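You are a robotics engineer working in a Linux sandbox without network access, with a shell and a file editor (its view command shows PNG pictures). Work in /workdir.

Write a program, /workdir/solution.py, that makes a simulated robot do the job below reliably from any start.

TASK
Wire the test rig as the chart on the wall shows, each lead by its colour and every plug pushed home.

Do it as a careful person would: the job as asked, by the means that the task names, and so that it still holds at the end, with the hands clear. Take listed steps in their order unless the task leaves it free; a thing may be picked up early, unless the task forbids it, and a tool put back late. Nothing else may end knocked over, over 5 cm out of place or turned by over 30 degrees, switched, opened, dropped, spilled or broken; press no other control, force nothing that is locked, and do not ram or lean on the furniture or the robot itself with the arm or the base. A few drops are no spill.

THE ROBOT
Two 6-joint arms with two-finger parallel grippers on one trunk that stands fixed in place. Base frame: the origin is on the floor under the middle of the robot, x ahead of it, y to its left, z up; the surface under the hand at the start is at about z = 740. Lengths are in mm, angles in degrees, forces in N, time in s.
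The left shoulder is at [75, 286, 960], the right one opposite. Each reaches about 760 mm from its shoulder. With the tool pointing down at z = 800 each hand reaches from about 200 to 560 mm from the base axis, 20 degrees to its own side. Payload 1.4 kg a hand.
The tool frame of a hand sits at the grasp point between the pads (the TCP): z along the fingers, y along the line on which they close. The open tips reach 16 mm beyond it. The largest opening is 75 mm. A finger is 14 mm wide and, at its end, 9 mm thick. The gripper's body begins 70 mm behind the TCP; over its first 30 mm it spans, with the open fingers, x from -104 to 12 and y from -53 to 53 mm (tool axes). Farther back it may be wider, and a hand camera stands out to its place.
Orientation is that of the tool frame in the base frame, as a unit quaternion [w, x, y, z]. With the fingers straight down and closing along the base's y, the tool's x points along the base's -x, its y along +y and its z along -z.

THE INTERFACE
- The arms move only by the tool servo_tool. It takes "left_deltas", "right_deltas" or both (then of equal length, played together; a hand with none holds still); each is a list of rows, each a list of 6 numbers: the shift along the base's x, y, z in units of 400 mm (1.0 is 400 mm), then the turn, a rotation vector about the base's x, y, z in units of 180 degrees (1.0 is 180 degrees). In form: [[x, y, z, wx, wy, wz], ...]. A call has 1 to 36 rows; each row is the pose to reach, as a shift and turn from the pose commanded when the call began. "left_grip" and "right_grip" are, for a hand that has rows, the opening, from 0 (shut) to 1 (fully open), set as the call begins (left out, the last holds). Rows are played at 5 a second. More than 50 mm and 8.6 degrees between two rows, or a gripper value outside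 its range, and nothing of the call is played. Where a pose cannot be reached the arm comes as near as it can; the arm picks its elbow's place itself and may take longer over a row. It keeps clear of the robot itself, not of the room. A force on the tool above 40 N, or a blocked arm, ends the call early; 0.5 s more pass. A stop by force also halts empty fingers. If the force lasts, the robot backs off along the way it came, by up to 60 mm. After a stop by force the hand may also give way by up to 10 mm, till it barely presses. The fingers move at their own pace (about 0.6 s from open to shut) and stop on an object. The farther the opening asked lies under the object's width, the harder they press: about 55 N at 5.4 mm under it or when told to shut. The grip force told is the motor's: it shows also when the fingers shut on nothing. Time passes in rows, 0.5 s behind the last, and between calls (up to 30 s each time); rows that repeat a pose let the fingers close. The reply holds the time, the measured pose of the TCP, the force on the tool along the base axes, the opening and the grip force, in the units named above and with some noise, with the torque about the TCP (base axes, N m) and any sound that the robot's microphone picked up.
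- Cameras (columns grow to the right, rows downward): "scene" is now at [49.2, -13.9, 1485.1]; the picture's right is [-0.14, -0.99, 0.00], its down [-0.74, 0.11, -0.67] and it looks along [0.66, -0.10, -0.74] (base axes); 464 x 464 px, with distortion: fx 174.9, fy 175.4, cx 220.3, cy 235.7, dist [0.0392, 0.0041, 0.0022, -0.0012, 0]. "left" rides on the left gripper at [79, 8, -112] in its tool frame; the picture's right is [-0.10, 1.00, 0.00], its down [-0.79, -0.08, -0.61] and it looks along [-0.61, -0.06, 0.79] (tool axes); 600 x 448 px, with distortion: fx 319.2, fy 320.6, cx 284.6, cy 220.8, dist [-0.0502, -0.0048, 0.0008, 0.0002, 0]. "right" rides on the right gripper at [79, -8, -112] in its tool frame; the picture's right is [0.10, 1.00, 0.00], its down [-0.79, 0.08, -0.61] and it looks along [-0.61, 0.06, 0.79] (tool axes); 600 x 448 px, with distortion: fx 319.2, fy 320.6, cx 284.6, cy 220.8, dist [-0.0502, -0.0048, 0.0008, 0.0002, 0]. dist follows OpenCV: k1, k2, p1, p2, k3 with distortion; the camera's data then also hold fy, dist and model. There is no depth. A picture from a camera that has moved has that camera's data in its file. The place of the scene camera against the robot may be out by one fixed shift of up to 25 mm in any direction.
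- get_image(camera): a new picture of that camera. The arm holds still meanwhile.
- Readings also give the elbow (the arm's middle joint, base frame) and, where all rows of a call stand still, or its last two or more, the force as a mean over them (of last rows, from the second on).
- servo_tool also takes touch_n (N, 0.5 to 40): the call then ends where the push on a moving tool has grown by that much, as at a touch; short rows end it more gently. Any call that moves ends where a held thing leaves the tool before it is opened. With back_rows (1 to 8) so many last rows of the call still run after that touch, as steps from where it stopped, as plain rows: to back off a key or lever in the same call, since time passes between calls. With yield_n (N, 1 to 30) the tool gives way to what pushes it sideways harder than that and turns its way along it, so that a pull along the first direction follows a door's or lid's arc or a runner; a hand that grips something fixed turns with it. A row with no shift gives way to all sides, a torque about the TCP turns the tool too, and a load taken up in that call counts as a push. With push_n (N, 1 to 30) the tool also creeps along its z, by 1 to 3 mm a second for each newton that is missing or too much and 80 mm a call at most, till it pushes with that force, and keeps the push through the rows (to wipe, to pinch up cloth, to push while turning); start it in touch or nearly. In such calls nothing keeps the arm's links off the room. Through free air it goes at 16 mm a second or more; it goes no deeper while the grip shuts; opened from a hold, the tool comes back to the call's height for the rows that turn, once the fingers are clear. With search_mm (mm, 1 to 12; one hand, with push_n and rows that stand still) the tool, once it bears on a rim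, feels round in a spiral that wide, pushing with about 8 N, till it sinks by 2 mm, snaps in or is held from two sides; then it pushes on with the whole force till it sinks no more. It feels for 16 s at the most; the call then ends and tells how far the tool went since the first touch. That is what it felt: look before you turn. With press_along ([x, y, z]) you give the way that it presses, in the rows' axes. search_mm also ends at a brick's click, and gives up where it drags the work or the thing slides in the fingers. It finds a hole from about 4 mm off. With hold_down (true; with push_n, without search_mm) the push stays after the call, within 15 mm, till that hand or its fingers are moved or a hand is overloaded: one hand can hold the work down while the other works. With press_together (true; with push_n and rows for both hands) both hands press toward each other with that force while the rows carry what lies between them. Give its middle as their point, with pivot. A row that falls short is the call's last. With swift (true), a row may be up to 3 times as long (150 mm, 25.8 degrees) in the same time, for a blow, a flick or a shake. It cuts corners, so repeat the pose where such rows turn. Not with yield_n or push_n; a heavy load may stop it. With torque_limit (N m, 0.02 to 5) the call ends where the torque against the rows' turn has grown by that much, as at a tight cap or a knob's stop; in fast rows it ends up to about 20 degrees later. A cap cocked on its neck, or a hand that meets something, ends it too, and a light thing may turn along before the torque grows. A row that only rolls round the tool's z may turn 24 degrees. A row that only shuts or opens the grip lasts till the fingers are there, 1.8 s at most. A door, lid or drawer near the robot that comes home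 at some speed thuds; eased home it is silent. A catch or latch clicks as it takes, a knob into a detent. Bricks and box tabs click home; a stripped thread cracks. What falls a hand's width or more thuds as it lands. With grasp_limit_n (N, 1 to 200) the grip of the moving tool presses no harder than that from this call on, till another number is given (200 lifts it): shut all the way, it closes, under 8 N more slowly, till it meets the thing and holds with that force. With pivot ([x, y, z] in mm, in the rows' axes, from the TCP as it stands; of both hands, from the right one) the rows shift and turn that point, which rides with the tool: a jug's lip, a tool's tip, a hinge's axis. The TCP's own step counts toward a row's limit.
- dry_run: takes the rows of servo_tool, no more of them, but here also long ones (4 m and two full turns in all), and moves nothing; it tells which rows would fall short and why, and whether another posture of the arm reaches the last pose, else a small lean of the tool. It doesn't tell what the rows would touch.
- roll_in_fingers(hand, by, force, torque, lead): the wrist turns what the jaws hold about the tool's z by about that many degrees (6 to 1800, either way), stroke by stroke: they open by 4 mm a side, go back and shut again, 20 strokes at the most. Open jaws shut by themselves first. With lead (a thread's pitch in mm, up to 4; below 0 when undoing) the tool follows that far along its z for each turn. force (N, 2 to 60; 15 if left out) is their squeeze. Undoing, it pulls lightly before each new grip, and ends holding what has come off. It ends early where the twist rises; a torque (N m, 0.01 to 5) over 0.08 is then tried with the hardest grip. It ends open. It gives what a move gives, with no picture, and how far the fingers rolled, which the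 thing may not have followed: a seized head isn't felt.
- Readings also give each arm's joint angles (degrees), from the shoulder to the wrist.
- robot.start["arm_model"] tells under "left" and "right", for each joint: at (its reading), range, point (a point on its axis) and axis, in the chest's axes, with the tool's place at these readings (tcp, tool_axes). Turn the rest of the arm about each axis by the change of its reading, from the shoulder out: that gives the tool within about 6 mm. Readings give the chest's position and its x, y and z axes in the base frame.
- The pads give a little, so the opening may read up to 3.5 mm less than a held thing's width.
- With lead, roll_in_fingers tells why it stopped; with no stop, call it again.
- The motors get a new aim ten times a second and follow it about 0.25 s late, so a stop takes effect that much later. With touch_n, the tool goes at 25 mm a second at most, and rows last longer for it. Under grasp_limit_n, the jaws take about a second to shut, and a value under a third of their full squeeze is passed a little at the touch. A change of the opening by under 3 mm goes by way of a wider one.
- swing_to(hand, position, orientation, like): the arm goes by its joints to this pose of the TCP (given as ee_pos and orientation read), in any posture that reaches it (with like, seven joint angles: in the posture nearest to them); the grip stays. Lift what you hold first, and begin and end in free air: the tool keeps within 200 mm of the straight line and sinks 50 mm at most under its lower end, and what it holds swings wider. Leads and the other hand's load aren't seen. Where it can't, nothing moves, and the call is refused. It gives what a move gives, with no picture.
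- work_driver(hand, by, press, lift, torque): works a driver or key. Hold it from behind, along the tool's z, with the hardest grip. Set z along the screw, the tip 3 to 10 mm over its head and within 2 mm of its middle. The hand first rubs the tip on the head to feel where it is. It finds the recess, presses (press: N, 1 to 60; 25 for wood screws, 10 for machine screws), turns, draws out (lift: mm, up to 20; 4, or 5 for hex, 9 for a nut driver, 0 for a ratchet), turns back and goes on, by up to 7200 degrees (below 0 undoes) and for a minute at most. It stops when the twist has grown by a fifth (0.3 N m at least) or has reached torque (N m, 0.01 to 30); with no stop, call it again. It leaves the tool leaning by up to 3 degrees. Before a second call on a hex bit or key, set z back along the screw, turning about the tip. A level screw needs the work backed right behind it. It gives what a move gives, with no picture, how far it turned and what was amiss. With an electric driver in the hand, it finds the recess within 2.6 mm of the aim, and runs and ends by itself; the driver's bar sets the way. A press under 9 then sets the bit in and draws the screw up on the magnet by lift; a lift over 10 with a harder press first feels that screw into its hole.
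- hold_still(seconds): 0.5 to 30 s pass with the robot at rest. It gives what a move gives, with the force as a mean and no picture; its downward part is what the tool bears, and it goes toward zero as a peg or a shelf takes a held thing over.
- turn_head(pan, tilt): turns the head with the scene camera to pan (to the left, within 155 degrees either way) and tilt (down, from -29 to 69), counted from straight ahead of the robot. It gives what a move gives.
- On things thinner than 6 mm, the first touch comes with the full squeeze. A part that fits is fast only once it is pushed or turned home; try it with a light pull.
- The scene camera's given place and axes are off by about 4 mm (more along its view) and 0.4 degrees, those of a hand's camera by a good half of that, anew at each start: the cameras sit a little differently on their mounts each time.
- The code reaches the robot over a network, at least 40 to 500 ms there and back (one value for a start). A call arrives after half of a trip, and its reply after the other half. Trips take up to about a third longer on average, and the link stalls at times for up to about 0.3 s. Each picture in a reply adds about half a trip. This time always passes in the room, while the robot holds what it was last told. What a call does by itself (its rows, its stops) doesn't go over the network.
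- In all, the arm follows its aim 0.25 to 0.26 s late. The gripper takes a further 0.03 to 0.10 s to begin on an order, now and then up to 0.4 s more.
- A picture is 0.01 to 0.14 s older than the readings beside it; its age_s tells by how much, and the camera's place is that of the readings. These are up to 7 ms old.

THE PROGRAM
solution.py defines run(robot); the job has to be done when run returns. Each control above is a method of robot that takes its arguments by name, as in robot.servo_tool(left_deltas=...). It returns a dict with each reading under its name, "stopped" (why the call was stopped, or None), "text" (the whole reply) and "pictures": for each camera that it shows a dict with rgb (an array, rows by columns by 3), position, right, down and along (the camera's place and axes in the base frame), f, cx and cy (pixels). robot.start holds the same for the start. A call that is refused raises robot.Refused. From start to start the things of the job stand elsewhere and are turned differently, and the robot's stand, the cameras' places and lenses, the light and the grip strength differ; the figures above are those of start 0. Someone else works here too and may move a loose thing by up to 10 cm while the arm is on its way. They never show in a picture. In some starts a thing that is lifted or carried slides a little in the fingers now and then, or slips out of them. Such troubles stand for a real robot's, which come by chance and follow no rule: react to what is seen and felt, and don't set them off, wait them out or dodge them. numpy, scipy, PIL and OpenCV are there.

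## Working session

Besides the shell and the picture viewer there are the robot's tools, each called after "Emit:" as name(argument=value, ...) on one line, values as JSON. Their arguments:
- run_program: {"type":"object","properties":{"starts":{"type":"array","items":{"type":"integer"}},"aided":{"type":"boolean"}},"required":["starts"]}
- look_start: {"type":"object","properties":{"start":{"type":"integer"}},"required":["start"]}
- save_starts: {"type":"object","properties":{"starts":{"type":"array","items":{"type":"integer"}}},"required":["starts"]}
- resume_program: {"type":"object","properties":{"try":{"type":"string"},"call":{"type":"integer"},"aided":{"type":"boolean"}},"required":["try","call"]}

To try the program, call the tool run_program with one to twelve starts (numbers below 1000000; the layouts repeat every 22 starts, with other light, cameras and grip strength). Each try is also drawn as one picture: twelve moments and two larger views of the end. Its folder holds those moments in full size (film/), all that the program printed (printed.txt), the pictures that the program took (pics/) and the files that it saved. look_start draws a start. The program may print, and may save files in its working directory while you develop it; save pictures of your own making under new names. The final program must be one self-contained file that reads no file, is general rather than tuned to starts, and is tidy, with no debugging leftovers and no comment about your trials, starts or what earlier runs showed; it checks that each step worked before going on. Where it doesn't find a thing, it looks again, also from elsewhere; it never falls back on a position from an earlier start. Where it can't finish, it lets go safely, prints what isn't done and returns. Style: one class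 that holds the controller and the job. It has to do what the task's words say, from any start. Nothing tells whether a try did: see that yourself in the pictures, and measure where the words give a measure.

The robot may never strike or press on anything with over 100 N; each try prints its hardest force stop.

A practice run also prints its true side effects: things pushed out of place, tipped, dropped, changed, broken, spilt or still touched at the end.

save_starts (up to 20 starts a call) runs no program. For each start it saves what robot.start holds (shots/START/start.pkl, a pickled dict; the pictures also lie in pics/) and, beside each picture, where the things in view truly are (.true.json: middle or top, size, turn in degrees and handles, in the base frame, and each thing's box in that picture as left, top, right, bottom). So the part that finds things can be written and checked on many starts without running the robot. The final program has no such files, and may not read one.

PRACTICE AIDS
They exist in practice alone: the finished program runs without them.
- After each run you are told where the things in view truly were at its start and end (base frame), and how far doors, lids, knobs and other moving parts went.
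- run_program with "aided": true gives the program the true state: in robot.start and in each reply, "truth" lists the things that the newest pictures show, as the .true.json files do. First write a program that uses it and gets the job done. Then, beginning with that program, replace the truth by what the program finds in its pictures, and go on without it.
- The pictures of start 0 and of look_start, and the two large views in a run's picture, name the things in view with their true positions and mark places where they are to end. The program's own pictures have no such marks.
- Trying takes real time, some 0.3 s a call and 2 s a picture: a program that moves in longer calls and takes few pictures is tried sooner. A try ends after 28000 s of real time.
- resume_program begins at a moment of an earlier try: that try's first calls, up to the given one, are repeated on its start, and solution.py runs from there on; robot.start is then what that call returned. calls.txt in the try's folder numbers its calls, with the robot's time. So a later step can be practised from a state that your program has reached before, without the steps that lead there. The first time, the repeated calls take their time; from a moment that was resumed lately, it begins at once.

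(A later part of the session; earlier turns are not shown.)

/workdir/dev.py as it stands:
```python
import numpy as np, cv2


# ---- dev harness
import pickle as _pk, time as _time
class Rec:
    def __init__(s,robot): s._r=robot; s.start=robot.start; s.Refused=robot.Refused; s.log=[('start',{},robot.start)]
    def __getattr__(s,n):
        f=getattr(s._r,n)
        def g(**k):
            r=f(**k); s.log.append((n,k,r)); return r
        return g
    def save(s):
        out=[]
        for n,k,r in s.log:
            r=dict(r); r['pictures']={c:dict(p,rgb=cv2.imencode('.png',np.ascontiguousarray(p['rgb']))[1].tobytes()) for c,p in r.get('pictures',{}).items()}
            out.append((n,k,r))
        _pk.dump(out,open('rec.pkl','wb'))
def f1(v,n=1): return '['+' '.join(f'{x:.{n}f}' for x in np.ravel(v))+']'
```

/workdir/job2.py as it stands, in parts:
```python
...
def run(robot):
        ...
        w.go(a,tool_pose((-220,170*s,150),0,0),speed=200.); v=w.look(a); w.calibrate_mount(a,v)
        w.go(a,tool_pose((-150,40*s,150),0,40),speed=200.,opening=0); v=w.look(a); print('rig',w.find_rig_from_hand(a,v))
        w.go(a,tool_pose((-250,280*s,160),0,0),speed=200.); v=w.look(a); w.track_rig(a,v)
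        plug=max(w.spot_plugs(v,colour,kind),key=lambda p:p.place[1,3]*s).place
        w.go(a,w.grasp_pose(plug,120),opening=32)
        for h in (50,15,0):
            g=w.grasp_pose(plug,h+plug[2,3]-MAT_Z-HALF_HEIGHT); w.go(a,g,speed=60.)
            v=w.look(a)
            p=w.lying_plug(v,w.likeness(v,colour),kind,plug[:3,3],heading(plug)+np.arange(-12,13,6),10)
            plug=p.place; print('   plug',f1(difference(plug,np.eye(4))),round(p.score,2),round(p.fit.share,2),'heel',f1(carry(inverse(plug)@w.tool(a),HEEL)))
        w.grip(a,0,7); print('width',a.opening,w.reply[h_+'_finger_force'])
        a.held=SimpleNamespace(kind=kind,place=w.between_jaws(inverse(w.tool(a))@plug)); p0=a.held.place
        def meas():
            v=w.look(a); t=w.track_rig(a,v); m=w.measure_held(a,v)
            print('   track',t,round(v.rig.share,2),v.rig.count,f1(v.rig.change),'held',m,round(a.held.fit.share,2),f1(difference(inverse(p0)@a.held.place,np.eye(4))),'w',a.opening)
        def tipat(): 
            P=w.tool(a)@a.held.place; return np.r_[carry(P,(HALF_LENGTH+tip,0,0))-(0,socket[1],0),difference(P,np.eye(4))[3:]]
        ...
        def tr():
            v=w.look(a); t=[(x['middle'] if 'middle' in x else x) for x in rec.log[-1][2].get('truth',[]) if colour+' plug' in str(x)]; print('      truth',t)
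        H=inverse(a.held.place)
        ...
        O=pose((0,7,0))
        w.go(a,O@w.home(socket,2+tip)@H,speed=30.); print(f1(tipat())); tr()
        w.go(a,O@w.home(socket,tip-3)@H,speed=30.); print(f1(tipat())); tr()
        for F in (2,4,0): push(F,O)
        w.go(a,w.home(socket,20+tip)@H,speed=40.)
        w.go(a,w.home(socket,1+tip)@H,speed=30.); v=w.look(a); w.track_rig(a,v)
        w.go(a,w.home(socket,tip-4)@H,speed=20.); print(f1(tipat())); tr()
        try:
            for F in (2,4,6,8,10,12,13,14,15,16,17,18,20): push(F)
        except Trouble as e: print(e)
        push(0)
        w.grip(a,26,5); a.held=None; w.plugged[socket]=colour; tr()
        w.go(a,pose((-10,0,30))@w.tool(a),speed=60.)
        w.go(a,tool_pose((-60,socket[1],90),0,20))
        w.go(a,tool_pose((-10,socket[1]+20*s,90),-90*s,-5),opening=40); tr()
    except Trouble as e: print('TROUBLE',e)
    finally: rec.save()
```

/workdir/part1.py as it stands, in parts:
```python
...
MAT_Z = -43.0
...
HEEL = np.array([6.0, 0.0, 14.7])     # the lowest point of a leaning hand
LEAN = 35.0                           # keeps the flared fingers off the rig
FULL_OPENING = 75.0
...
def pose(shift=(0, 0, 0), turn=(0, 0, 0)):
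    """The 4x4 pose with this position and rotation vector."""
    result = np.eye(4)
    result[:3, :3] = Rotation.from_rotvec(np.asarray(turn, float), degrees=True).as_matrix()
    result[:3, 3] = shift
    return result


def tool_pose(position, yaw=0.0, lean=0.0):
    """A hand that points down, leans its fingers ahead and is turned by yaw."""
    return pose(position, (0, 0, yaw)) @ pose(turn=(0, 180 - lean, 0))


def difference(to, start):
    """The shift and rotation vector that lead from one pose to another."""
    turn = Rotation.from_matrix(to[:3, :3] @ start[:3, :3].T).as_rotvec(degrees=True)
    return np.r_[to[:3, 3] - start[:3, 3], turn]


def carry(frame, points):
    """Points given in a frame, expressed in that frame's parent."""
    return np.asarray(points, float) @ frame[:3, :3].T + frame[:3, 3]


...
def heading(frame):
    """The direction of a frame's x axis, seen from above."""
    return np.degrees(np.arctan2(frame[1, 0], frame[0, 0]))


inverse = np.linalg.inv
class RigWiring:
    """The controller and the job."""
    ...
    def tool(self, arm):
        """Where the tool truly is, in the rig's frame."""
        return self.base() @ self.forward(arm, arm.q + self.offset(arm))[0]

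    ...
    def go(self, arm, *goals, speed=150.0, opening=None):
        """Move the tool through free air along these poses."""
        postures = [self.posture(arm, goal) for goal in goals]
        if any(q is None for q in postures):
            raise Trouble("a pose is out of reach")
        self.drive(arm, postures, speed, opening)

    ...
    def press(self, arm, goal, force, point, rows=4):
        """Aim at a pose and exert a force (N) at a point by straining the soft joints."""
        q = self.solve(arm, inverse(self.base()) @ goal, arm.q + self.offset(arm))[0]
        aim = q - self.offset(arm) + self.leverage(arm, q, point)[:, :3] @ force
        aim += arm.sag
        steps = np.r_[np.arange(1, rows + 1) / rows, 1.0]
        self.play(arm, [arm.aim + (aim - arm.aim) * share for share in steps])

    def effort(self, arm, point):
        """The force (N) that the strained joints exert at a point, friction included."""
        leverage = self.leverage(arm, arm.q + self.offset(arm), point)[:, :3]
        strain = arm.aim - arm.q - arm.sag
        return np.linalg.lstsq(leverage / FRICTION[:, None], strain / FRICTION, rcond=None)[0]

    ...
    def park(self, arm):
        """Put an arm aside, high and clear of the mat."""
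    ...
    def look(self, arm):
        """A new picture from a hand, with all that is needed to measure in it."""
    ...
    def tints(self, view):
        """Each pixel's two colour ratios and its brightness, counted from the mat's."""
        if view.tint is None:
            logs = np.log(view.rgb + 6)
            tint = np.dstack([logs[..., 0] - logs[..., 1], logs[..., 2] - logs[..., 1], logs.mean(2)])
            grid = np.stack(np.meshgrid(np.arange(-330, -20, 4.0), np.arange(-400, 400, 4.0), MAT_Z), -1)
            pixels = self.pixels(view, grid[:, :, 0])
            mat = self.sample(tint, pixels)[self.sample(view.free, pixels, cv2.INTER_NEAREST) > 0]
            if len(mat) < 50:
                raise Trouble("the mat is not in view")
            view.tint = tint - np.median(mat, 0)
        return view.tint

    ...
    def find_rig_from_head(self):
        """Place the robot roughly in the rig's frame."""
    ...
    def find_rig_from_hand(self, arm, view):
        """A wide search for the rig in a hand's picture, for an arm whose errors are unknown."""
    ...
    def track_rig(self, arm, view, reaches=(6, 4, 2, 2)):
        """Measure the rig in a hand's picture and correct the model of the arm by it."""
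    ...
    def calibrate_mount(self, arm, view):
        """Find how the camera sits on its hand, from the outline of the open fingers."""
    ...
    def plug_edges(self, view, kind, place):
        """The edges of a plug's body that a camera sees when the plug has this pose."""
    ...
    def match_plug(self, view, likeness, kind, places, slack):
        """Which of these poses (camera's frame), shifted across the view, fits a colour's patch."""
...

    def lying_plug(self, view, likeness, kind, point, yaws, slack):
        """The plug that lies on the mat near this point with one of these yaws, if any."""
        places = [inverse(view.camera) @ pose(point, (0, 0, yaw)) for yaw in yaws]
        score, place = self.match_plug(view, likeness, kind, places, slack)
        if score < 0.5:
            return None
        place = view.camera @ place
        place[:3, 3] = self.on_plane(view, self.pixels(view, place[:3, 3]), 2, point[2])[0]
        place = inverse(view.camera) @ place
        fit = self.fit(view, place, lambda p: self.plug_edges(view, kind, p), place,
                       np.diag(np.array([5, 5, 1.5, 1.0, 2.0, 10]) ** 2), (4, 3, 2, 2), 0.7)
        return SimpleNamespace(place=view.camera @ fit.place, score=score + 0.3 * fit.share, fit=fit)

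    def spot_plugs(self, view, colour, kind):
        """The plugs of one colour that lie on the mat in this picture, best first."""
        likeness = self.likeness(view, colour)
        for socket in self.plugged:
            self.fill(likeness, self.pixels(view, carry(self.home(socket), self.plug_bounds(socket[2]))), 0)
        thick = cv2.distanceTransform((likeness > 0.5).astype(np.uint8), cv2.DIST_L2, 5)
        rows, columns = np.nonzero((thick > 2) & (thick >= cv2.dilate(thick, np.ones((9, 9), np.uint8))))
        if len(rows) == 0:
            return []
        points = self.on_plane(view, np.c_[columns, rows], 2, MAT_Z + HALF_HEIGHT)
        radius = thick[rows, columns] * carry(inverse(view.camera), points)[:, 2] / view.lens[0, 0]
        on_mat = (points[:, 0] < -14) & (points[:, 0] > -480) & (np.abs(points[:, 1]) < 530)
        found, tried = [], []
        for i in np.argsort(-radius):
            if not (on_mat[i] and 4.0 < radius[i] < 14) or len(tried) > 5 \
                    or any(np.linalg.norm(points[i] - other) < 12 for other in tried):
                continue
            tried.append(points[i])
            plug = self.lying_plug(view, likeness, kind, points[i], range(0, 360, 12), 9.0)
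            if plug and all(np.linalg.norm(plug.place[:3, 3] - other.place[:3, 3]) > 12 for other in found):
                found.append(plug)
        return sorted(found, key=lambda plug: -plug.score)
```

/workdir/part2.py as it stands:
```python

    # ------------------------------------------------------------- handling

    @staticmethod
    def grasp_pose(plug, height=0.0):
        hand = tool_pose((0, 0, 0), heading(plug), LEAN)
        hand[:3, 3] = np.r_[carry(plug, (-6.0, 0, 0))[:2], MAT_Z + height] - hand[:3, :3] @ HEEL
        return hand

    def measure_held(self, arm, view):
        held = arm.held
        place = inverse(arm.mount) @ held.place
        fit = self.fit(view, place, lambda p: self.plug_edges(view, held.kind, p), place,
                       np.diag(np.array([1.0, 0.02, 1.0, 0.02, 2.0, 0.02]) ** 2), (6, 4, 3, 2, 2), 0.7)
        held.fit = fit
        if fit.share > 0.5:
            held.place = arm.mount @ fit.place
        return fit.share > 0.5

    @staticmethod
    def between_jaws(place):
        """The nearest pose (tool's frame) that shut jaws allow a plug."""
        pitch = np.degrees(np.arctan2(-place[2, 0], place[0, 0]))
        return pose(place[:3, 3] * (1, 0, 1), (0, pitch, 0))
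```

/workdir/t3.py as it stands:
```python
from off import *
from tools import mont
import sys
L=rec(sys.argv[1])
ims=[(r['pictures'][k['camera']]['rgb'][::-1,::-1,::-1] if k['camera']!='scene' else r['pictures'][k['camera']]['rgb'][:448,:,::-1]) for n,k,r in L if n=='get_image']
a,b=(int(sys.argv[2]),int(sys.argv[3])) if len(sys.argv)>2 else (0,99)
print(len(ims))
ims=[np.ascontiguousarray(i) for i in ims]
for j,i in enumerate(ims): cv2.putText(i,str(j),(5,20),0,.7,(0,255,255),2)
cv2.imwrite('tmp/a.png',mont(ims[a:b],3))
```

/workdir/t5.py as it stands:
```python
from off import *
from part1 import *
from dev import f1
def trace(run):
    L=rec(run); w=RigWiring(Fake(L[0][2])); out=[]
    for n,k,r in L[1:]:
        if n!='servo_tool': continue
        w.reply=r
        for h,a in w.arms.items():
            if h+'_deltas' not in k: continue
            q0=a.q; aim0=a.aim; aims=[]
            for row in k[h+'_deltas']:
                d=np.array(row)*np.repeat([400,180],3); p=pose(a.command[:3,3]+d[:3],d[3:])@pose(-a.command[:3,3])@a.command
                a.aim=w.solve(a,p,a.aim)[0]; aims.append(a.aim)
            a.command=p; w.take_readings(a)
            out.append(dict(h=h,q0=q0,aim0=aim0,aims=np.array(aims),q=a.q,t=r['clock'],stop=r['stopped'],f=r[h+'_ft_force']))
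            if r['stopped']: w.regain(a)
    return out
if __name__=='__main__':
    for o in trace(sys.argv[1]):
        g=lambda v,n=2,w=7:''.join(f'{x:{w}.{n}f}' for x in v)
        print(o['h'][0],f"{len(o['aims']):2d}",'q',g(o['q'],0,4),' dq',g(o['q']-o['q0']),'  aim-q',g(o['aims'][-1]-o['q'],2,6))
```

```bash
cd /workdir && cat runs/013_start0/printed.txt | head -30 | cut -c1-300
```

```text
rig True
   plug [-81.0 390.0 -38.0 -0.3 1.2 89.8] 1.04 0.9 heel [-11.1 -3.7 44.7]
   plug [-81.1 389.2 -37.6 0.7 0.2 89.4] 1.02 0.94 heel [-3.6 1.0 7.7]
   plug [-80.9 386.8 -37.5 -0.2 0.0 89.4] 0.86 0.93 heel [-3.8 1.0 -4.7]
width 15.5 54.9
   track False 0.23 8 [0.6 -0.2 -0.5 0.0 0.0 -0.0] held True 0.87 [-0.3 -0.0 -0.6 -0.0 0.8 0.0] w 15.5
   track False 0.27 12 [-0.7 1.1 2.0 0.0 -0.1 0.2] held True 0.91 [-0.5 -0.0 -0.5 -0.0 1.2 0.0] w 15.5
   track True 0.93 218 [-1.7 0.2 0.0 0.1 -0.4 -0.1] held True 0.83 [-0.4 -0.0 -0.7 -0.0 0.3 0.0] w 15.6
   track True 0.92 183 [1.0 2.3 -0.7 0.1 -0.2 0.4] held True 0.84 [-0.7 -0.0 -0.6 -0.0 0.2 0.0] w 15.5
[-2.7 7.2 1.1 0.1 0.1 -0.3]
      truth [{'name': 'blue plug', 'centre': [527.0, 115.0, 784.0], 'size': [17.0, 13.0, 49.0], 'yaw': -89.0, 'tilt': 91, 'foot_top_z': [777.0, 791.0]}, {'name': 'blue plug', 'centre': [484.0, -78.0, 746.0], 'size': [17.0, 13.0, 49.0], 'yaw': -125.0, 'tilt': 90, 'foot_top_z': [740.0, 753.0]}]
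[2.6 5.9 -0.2 -0.1 0.1 -0.0]
      truth [{'name': 'blue plug', 'centre': [532.0, 114.0, 782.0], 'size': [17.0, 13.0, 49.0], 'yaw': -89.0, 'tilt': 91, 'foot_top_z': [775.0, 789.0]}, {'name': 'blue plug', 'centre': [484.0, -78.0, 746.0], 'size': [17.0, 13.0, 49.0], 'yaw': -125.0, 'tilt': 90, 'foot_top_z': [740.0, 753.0]}]
  F 2 [3.3 6.2 0.5 -0.1 0.1 -0.0] effort [2.4 0.0 -0.4] [-4.0, -0.1, -0.2] [-0.4 -0.2 -0.4 -2.8 0.8 -0.0]
      truth [{'name': 'blue plug', 'centre': [533.0, 114.0, 782.0], 'size': [17.0, 13.0, 49.0], 'yaw': -89.0, 'tilt': 91, 'foot_top_z': [775.0, 789.0]}, {'name': 'blue plug', 'centre': [484.0, -78.0, 746.0], 'size': [17.0, 13.0, 49.0], 'yaw': -125.0, 'tilt': 90, 'foot_top_z': [740.0, 753.0]}]
  F 4 [3.9 6.8 0.6 0.0 -0.1 0.1] effort [4.2 -0.1 -0.5] [-7.7, 2.2, 0.1] [-0.7 -0.3 -1.2 -5.1 1.3 -0.0]
      truth [{'name': 'blue plug', 'centre': [533.0, 114.0, 782.0], 'size': [17.0, 13.0, 49.0], 'yaw': -89.0, 'tilt': 91, 'foot_top_z': [775.0, 789.0]}, {'name': 'blue plug', 'centre': [484.0, -78.0, 746.0], 'size': [17.0, 13.0, 49.0], 'yaw': -125.0, 'tilt': 90, 'foot_top_z': [740.0, 753.0]}]
  F 0 [2.6 5.9 -0.2 -0.0 0.0 -0.1] effort [0.2 0.1 -0.3] [2.5, -1.8, 0.6] [-0.2 0.1 -0.2 -0.1 -0.0 -0.1]
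      truth [{'name': 'blue plug', 'centre': [532.0, 114.0, 782.0], 'size': [17.0, 13.0, 49.0], 'yaw': -89.0, 'tilt': 91, 'foot_top_z': [775.0, 789.0]}, {'name': 'blue plug', 'centre': [484.0, -78.0, 746.0], 'size': [17.0, 13.0, 49.0], 'yaw': -125.0, 'tilt': 90, 'foot_top_z': [740.0, 753.0]}]
[2.6 1.1 -0.7 0.0 0.1 -0.1]
      truth [{'name': 'blue plug', 'centre': [533.0, 109.0, 782.0], 'size': [17.0, 13.0, 49.0], 'yaw': -89.0, 'tilt': 91, 'foot_top_z': [775.0, 789.0]}, {'name': 'blue plug', 'centre': [484.0, -79.0, 746.0], 'size': [17.0, 13.0, 49.0], 'yaw': -124.0, 'tilt': 90, 'foot_top_z': [740.0, 753.0]}]
  F 2 [4.4 0.3 -0.3 -0.3 -0.2 0.2] effort [1.2 0.2 1.0] [-5.3, 1.9, -1.3] [-0.1 -0.4 -0.5 -2.4 0.8 -0.1]
      truth [{'name': 'blue plug', 'centre': [534.0, 109.0, 782.0], 'size': [17.0, 13.0, 49.0], 'yaw': -89.0, 'tilt': 91, 'foot_top_z': [775.0, 789.0]}, {'name': 'blue plug', 'centre': [484.0, -79.0, 746.0], 'size': [17.0, 13.0, 49.0], 'yaw': -124.0, 'tilt': 90, 'foot_top_z': [740.0, 753.0]}]
  F 4 [5.4 0.6 0.1 -0.1 -0.4 0.1] effort [3.0 0.2 0.6] [-4.2, 1.4, -1.1] [-0.5 -0.3 -1.5 -4.3 1.3 -0.0]
      truth [{'name': 'blue plug', 'centre': [534.0, 109.0, 782.0], 'size': [17.0, 13.0, 49.0], 'yaw': -89.0, 'tilt': 91, 'foot_top_z': [775.0, 789.0]}, {'name': 'blue plug', 'centre': [484.0, -79.0, 746.0], 'size': [17.0, 13.0, 49.0], 'yaw': -124.0, 'tilt': 90, 'foot_top_z': [740.0, 753.0]}]
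  F 6 [8.1 0.7 0.5 -0.3 -0.8 0.2] effort [4.4 0.2 1.2] [-7.8, 0.8, -2.4] [-0.7 -0.6 -2.0 -6.3 2.0 0.0]
      truth [{'name': 'blue plug', 'centre': [536.0, 108.0, 782.0], 'size': [17.0, 13.0, 49.0], 'yaw': -89.0, 'tilt': 91, 'foot_top_z': [774.0, 789.0]}, {'name': 'blue plug', 'centre': [484.0, -79.0, 746.0], 'size': [17.0, 13.0, 49.0], 'yaw': -124.0, 'tilt': 90, 'foot_top_z': [740.0, 753.0]}]
  F 8 [9.7 0.9 1.0 0.0 -0.9 0.2] effort [6.7 0.1 0.4] [-11.5, 4.2, -1.7] [-1.1 -0.6 -2.9 -8.6 2.4 0.1]
      truth [{'name': 'blue plug', 'centre': [537.0, 108.0, 782.0], 'size': [17.0, 13.0, 49.0], 'yaw': -90.0, 'tilt': 91, 'foot_top_z': [774.0, 789.0]}, {'name': 'blue plug', 'centre': [484.0, -79.0, 746.0], 'size': [17.0, 13.0, 49.0], 'yaw': -124.0, 'tilt': 90, 'foot_top_z': [740.0, 753.0]}]
  F 10 [10.4 1.6 1.1 0.1 -0.6 0.2] effort [9.2 -0.0 0.1] [-15.2, 2.8, 0.3] [-1.4 -0.7 -3.3 -11.6 3.1 0.0]
```

```bash
cd /workdir && cat > job4.py <<'EOF'

def run(robot):
    rec=Rec(robot); w=RigWiring(rec)
    try:
        w.state[:4]=(-530,80,-778,0)
        for a in w.arms.values(): w.park(a)
        w.find_rig_from_head()
        for h_,s,cases in (('left',1,[(60,35,-5),(60,35,10),(60,35,20),(60,40,-5),(60,45,-5),(60,50,-5),(208.5,35,-5),(208.5,45,-5),(290.3,35,-5),(290.3,45,-5),(372,35,-5),(372,45,-5)]),('right',-1,[(y,l,-5) for y in (-208.5,-290.3,-372) for l in (35,45)])):
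            a=w.arms[h_]
            w.go(a,tool_pose((-220,170*s,150),0,0),speed=200.); v=w.look(a); w.calibrate_mount(a,v)
            w.go(a,tool_pose((-150,40*s,150),0,40),speed=200.,opening=0); v=w.look(a); w.find_rig_from_hand(a,v)
            w.go(a,tool_pose((-100,100*s,60),0,35),speed=200.,opening=15.5); v=w.look(a); w.track_rig(a,v)
            for y,lean,z in cases:
                def at(x):
                    T=tool_pose((0,0,0),0,lean); T[:3,3]=np.array((x,y,z))-T[:3,:3]@HEEL; return T
                w.go(a,at(-50),speed=100.); v=w.look(a); w.track_rig(a,v)
                x=-34
                while x<0:
                    w.go(a,at(x),speed=30.); H=carry(w.tool(a),HEEL)
                    if H[0]<x-3.5: break
                    x+=4
                w.press(a,w.tool(a),np.array([2.,0,0]),np.array([0,y,20])); T=w.tool(a); H=carry(T,HEEL)
                print(y,lean,z,'heel',f1(H),'lean',f1(np.degrees(np.arctan2(T[0,2],-T[2,2]))))
                w.go(a,at(-50),speed=100.)
            w.park(a)
    except Trouble as e: print('TROUBLE',e)
    finally: rec.save()
EOF
cat part1.py part2.py dev.py job4.py > solution.py
```

```text
(no output)
```

Emit:
run_program(starts=[0])

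```text
start 0: the program ran to its end; ended at 324 s after 203 calls; force stops 0; side effects: none; picture: runs/014_start0/film.png
truly, at the start (base frame, mm): red lead middle [342.0, 127.0, 743.0]; red plug middle [334.0, 302.0, 746.0], turned 2.0 degrees; red plug middle [350.0, -47.0, 746.0], turned -178.0 degrees; yellow lead middle [383.0, 130.0, 743.0]; yellow plug middle [369.0, 306.0, 746.0], turned 5.0 degrees; yellow plug middle [397.0, -46.0, 746.0], turned -175.0 degrees; blue lead middle [479.0, 110.0, 743.0]; blue plug middle [479.0, 286.0, 746.0], turned 0.0 degrees; blue plug middle [478.0, -67.0, 746.0], turned 180.0 degrees; green lead middle [313.0, -274.0, 743.0]; green plug middle [295.0, -98.0, 746.0], turned 6.0 degrees; green plug middle [330.0, -450.0, 746.0], turned -174.0 degrees; white lead middle [394.0, -335.0, 743.0]; white plug middle [411.0, -161.0, 746.0], turned -6.0 degrees; white plug middle [377.0, -509.0, 746.0], turned 174.0 degrees; purple lead middle [457.0, -314.0, 743.0]
truly, at the end (base frame, mm): red lead middle [342.0, 127.0, 743.0]; red plug middle [334.0, 302.0, 746.0], turned 2.0 degrees; red plug middle [350.0, -47.0, 746.0], turned -178.0 degrees; yellow lead middle [383.0, 130.0, 743.0]; yellow plug middle [369.0, 306.0, 746.0], turned 5.0 degrees; yellow plug middle [397.0, -46.0, 746.0], turned -175.0 degrees; blue lead middle [479.0, 110.0, 743.0]; blue plug middle [479.0, 286.0, 746.0], turned 0.0 degrees; blue plug middle [478.0, -67.0, 746.0], turned 180.0 degrees; green lead middle [313.0, -274.0, 743.0]; green plug middle [295.0, -98.0, 746.0], turned 6.0 degrees; green plug middle [330.0, -450.0, 746.0], turned -174.0 degrees; white lead middle [394.0, -335.0, 743.0]; white plug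 middle [411.0, -161.0, 746.0], turned -6.0 degrees; white plug middle [377.0, -509.0, 746.0], turned 174.0 degrees; purple lead middle [457.0, -314.0, 743.0]
60 35 -5 heel [-22.4 59.1 -2.5] lean [34.3]
60 35 10 heel [-6.8 59.5 12.0] lean [34.3]
60 35 20 heel [-6.5 57.9 23.0] lean [34.4]
60 40 -5 heel [-18.2 60.2 -2.9] lean [39.4]
60 45 -5 heel [-15.7 59.0 -2.3] lean [44.4]
60 50 -5 heel [-10.2 58.0 -0.6] lean [49.8]
208.5 35 -5 heel [-22.6 207.3 -3.6] lean [34.2]
208.5 45 -5 heel [-16.5 206.5 -3.9] lean [44.1]
290.3 35 -5 heel [-23.0 289.6 -4.8] lean [34.2]
290.3 45 -5 heel [-17.2 290.2 -5.8] lean [43.6]
372 35 -5 heel [-22.9 369.7 -5.9] lean [33.9]
372 45 -5 heel [-17.5 372.0 -5.2] lean [43.5]
-208.5 35 -5 heel [-24.3 -209.1 -7.7] lean [33.8]
-208.5 45 -5 heel [-18.7 -208.6 -6.5] lean [44.0]
-290.3 35 -5 heel [-23.9 -291.9 -6.5] lean [33.8]
-290.3 45 -5 heel [-17.9 -290.5 -4.1] lean [44.6]
-372 35 -5 heel [-23.4 -373.8 -4.6] lean [33.9]
-372 45 -5 heel [-17.6 -372.2 -4.8] lean [43.8]
```

```bash
cd /workdir && sed -i 's/^LEAN = 35.0 /LEAN = 45.0 /' part1.py && sed -i 's/(-6.0, 0, 0))\[:2\]/(-10.0, 0, 0))[:2]/' part2.py && python3 - <<'EOF'
s=open('job2.py').read()
s=s.replace("t=[(x['middle'] if 'middle' in x else x) for x in","t=[(x['centre'],x['yaw'],x['tilt']) for x in")
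s=s.replace("for F in (2,4,6,8,10,12,13,14,15,16,17,18,20)","for F in (2,4,6,8,10,12,14,16,18)")
s=s.replace("w.go(a,tool_pose((-10,socket[1]+20*s,90),-90*s,-5),opening=40); tr()","""w.go(a,tool_pose((-20,socket[1],90),0,0),opening=40); tr()
        w.go(a,tool_pose((-60,socket[1],90),0,0)); w.go(a,tool_pose((-60,socket[1]+40*s,60),-60*s,0)); tr()
        w.go(a,tool_pose((-200,200,100),0,35),opening=30)
        for lean in (35,45,48,51,54):
            T=tool_pose((0,0,0),0,lean); T[:3,3]=np.array((-50,440,MAT_Z+30))-T[:3,:3]@HEEL
            w.go(a,T); w.go(a,pose((0,0,-35))@T,speed=30.); T=w.tool(a); print(lean,'heel',f1(carry(T,HEEL)),'lean',f1(np.degrees(np.arctan2(T[0,2],-T[2,2]))),f1(w.effort(a,T[:3,3])),f1(a.aim-a.q))""")
open('job2.py','w').write(s)
EOF
cat part1.py part2.py dev.py job2.py > solution.py
```

```text
(no output)
```

Emit:
run_program(starts=[0], aided=true)

```text
start 0: the program crashed; ended at 30 s after 16 calls; force stops 0; side effects: none; picture: runs/015_start0/film.png
truly, at the start (base frame, mm): red lead middle [342.0, 127.0, 743.0]; red plug middle [334.0, 302.0, 746.0], turned 2.0 degrees; red plug middle [350.0, -47.0, 746.0], turned -178.0 degrees; yellow lead middle [383.0, 130.0, 743.0]; yellow plug middle [369.0, 306.0, 746.0], turned 5.0 degrees; yellow plug middle [397.0, -46.0, 746.0], turned -175.0 degrees; blue lead middle [479.0, 110.0, 743.0]; blue plug middle [479.0, 286.0, 746.0], turned 0.0 degrees; blue plug middle [478.0, -67.0, 746.0], turned 180.0 degrees; green lead middle [313.0, -274.0, 743.0]; green plug middle [295.0, -98.0, 746.0], turned 6.0 degrees; green plug middle [330.0, -450.0, 746.0], turned -174.0 degrees; white lead middle [394.0, -335.0, 743.0]; white plug middle [411.0, -161.0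, 746.0], turned -6.0 degrees; white plug middle [377.0, -509.0, 746.0], turned 174.0 degrees; purple lead middle [457.0, -314.0, 743.0]
truly, at the end (base frame, mm): red lead middle [342.0, 127.0, 743.0]; red plug middle [334.0, 302.0, 746.0], turned 2.0 degrees; red plug middle [350.0, -47.0, 746.0], turned -178.0 degrees; yellow lead middle [383.0, 130.0, 743.0]; yellow plug middle [369.0, 306.0, 746.0], turned 5.0 degrees; yellow plug middle [397.0, -46.0, 746.0], turned -175.0 degrees; blue lead middle [479.0, 110.0, 743.0]; blue plug middle [479.0, 286.0, 746.0], turned 0.0 degrees; blue plug middle [478.0, -67.0, 746.0], turned 180.0 degrees; green lead middle [313.0, -274.0, 743.0]; green plug middle [295.0, -98.0, 746.0], turned 6.0 degrees; green plug middle [330.0, -450.0, 746.0], turned -174.0 degrees; white lead middle [394.0, -335.0, 743.0]; white plug middle [411.0, -161.0, 746.0], turned -6.0 degrees; white plug middle [377.0, -509.0, 746.0], turned 174.0 degrees; purple lead middle [457.0, -314.0, 743.0]
rig True
   plug [-82.2 388.1 -38.0 0.9 -0.2 89.1] 1.01 0.92 heel [-13.4 -5.5 45.4]
   plug [-82.0 394.3 -36.6 5.3 -5.9 89.2] 0.85 0.57 heel [-14.2 1.2 9.3]
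Traceback (most recent call last):
  File "solution.py", line 814, in run
    plug=p.place; print('   plug',f1(difference(plug,np.eye(4))),round(p.score,2),round(p.fit.share,2),'heel',f1(carry(inverse(plug)@w.tool(a),HEEL)))
         ^^^^^^^
AttributeError: 'NoneType' object has no attribute 'place'
```

```bash
cd /workdir && cat runs/015_start0/printed.txt | head -24 | cut -c1-300
```

```text
rig True
   plug [-82.2 388.1 -38.0 0.9 -0.2 89.1] 1.01 0.92 heel [-13.4 -5.5 45.4]
   plug [-82.0 394.3 -36.6 5.3 -5.9 89.2] 0.85 0.57 heel [-14.2 1.2 9.3]
Traceback (most recent call last):
  File "solution.py", line 814, in run
    plug=p.place; print('   plug',f1(difference(plug,np.eye(4))),round(p.score,2),round(p.fit.share,2),'heel',f1(carry(inverse(plug)@w.tool(a),HEEL)))
         ^^^^^^^
AttributeError: 'NoneType' object has no attribute 'place'
```

```bash
cd /workdir && python3 t3.py 015_start0 4 7; python3 t5.py 015_start0 | tail -4
```

```text
7
l 26 q   16  45  70  80 132 117  dq   -7.73  38.82 -35.85  14.72  42.78  90.71   aim-q  -0.14  0.96 -1.03  0.72  0.49  0.71
l  9 q   16  52  75  69 132 117  dq    0.34   6.17   5.72 -11.37   0.08   0.56   aim-q   0.03  0.41  0.89 -0.61  0.42  0.23
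l  8 q   16  52  83  58 133 114  dq   -0.27   0.56   7.92 -11.22   0.74  -3.61   aim-q  -0.20  0.60  0.38 -0.44  0.45 -0.56
l  5 q   15  53  84  55 133 113  dq   -0.55   1.36   0.67  -2.74   0.10  -1.00   aim-q  -0.49  0.61  0.61 -0.61  0.49 -0.48
```

View /workdir/tmp/a.png

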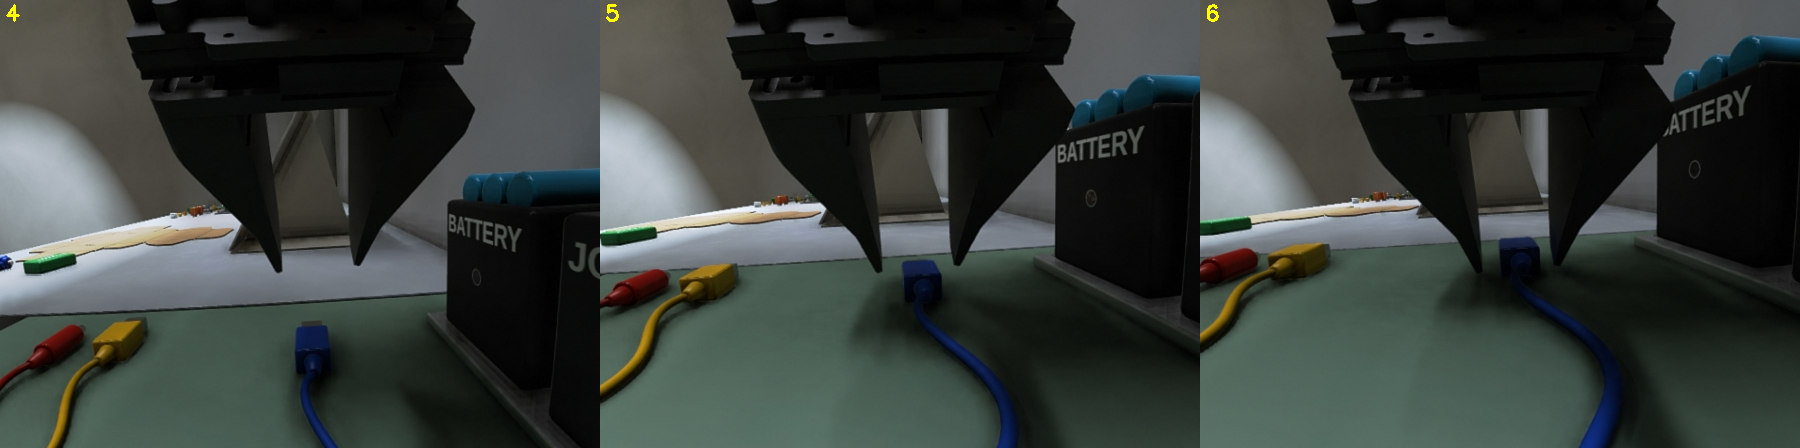

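```bash
cd /workdir && python3 - <<'EOF'
s=open('part1.py').read()
a=s.index("    def lying_plug(self"); b=s.index("    def spot_plugs(self")
s=s[:a]+'''    def lying_plug(self, view, likeness, kind, point, yaws, spread):
        """The plug on the mat with one of these yaws, about spread from this point, if any."""
        places = [inverse(view.camera) @ pose(point, (0, 0, yaw)) for yaw in yaws]
        score, place = self.match_plug(view, likeness, kind, places, 6.0 + spread)
        if score < 0.5:
            return None
        place, eye, doubt = view.camera @ place, view.camera[:3, 3], np.array([spread, spread, 2.0])
        ray = (place[:3, 3] - eye) / doubt
        place[:3, 3] = eye + ray * doubt * ((point - eye) / doubt @ ray) / (ray @ ray)
        place = inverse(view.camera) @ place
        fit = self.fit(view, place, lambda p: self.plug_edges(view, kind, p), place,
                       np.diag(np.r_[doubt, 1.0, 1.0, 6.0] ** 2), (4, 3, 2, 2), 0.7)
        place = view.camera @ fit.place
        return SimpleNamespace(place=pose(place[:3, 3], (0, 0, heading(place))),
                               score=score + 0.3 * fit.share, fit=fit)

'''+s[b:]
s=s.replace("range(0, 360, 12), 9.0)","range(0, 360, 12), 5.0)")
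s=s.replace("np.arange(-400, 400, 4.0), MAT_Z","np.arange(-470, 470, 4.0), MAT_Z")
open('part1.py','w').write(s)
s=open('job2.py').read()
s=s.replace("np.arange(-12,13,6),10)","np.arange(-12,13,6),5 if h>30 else 2)")
s=s.replace("    except Trouble as e: print('TROUBLE',e)","""        w.go(a,tool_pose((-200,200,150),0,20))
        for yaw,lean,y,z in ((0,45,150,755),(-90,45,0,755),(0,0,150,755),(0,0,150,950),(90,20,350,755),(0,45,0,820)):
            rows=[(difference(tool_pose((x,y,z),yaw,lean),a.command)/np.repeat([400,180],3)).tolist() for x in range(340,120,-20)]
            print(yaw,lean,y,z,rec.dry_run(left_deltas=rows)['text'][:600])
    except Trouble as e: print('TROUBLE',e)""")
open('job2.py','w').write(s)
EOF
cat part1.py part2.py dev.py job2.py > solution.py
```

```text
(no output)
```

Emit:
run_program(starts=[0], aided=true)

```text
start 0: the program crashed; ended at 31 s after 16 calls; force stops 0; side effects: none; picture: runs/016_start0/film.png
truly, at the start (base frame, mm): red lead middle [342.0, 127.0, 743.0]; red plug middle [334.0, 302.0, 746.0], turned 2.0 degrees; red plug middle [350.0, -47.0, 746.0], turned -178.0 degrees; yellow lead middle [383.0, 130.0, 743.0]; yellow plug middle [369.0, 306.0, 746.0], turned 5.0 degrees; yellow plug middle [397.0, -46.0, 746.0], turned -175.0 degrees; blue lead middle [479.0, 110.0, 743.0]; blue plug middle [479.0, 286.0, 746.0], turned 0.0 degrees; blue plug middle [478.0, -67.0, 746.0], turned 180.0 degrees; green lead middle [313.0, -274.0, 743.0]; green plug middle [295.0, -98.0, 746.0], turned 6.0 degrees; green plug middle [330.0, -450.0, 746.0], turned -174.0 degrees; white lead middle [394.0, -335.0, 743.0]; white plug middle [411.0, -161.0, 746.0], turned -6.0 degrees; white plug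 middle [377.0, -509.0, 746.0], turned 174.0 degrees; purple lead middle [457.0, -314.0, 743.0]
truly, at the end (base frame, mm): red lead middle [342.0, 127.0, 743.0]; red plug middle [334.0, 302.0, 746.0], turned 2.0 degrees; red plug middle [350.0, -47.0, 746.0], turned -178.0 degrees; yellow lead middle [383.0, 130.0, 743.0]; yellow plug middle [369.0, 306.0, 746.0], turned 5.0 degrees; yellow plug middle [397.0, -46.0, 746.0], turned -175.0 degrees; blue lead middle [479.0, 110.0, 743.0]; blue plug middle [479.0, 286.0, 746.0], turned 0.0 degrees; blue plug middle [478.0, -67.0, 746.0], turned 180.0 degrees; green lead middle [313.0, -274.0, 743.0]; green plug middle [295.0, -98.0, 746.0], turned 6.0 degrees; green plug middle [330.0, -450.0, 746.0], turned -174.0 degrees; white lead middle [394.0, -335.0, 743.0]; white plug middle [411.0, -161.0, 746.0], turned -6.0 degrees; white plug middle [377.0, -509.0, 746.0], turned 174.0 degrees; purple lead middle [457.0, -314.0, 743.0]
rig True
   plug [-82.0 388.5 -37.8 0.0 0.0 89.3] 1.02 0.94 heel [-14.4 -5.4 44.8]
   plug [-81.6 388.8 -33.6 0.0 0.0 87.9] 0.85 0.58 heel [-8.8 1.2 5.0]
Traceback (most recent call last):
  File "solution.py", line 817, in run
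    plug=p.place; print('   plug',f1(difference(plug,np.eye(4))),round(p.score,2),round(p.fit.share,2),'heel',f1(carry(inverse(plug)@w.tool(a),HEEL)))
         ^^^^^^^
AttributeError: 'NoneType' object has no attribute 'place'
```

```bash
cd /workdir; cat runs/016_start0/printed.txt | head -48 | cut -c1-300
```

```text
rig True
   plug [-82.0 388.5 -37.8 0.0 0.0 89.3] 1.02 0.94 heel [-14.4 -5.4 44.8]
   plug [-81.6 388.8 -33.6 0.0 0.0 87.9] 0.85 0.58 heel [-8.8 1.2 5.0]
Traceback (most recent call last):
  File "solution.py", line 817, in run
    plug=p.place; print('   plug',f1(difference(plug,np.eye(4))),round(p.score,2),round(p.fit.share,2),'heel',f1(carry(inverse(plug)@w.tool(a),HEEL)))
         ^^^^^^^
AttributeError: 'NoneType' object has no attribute 'place'
```

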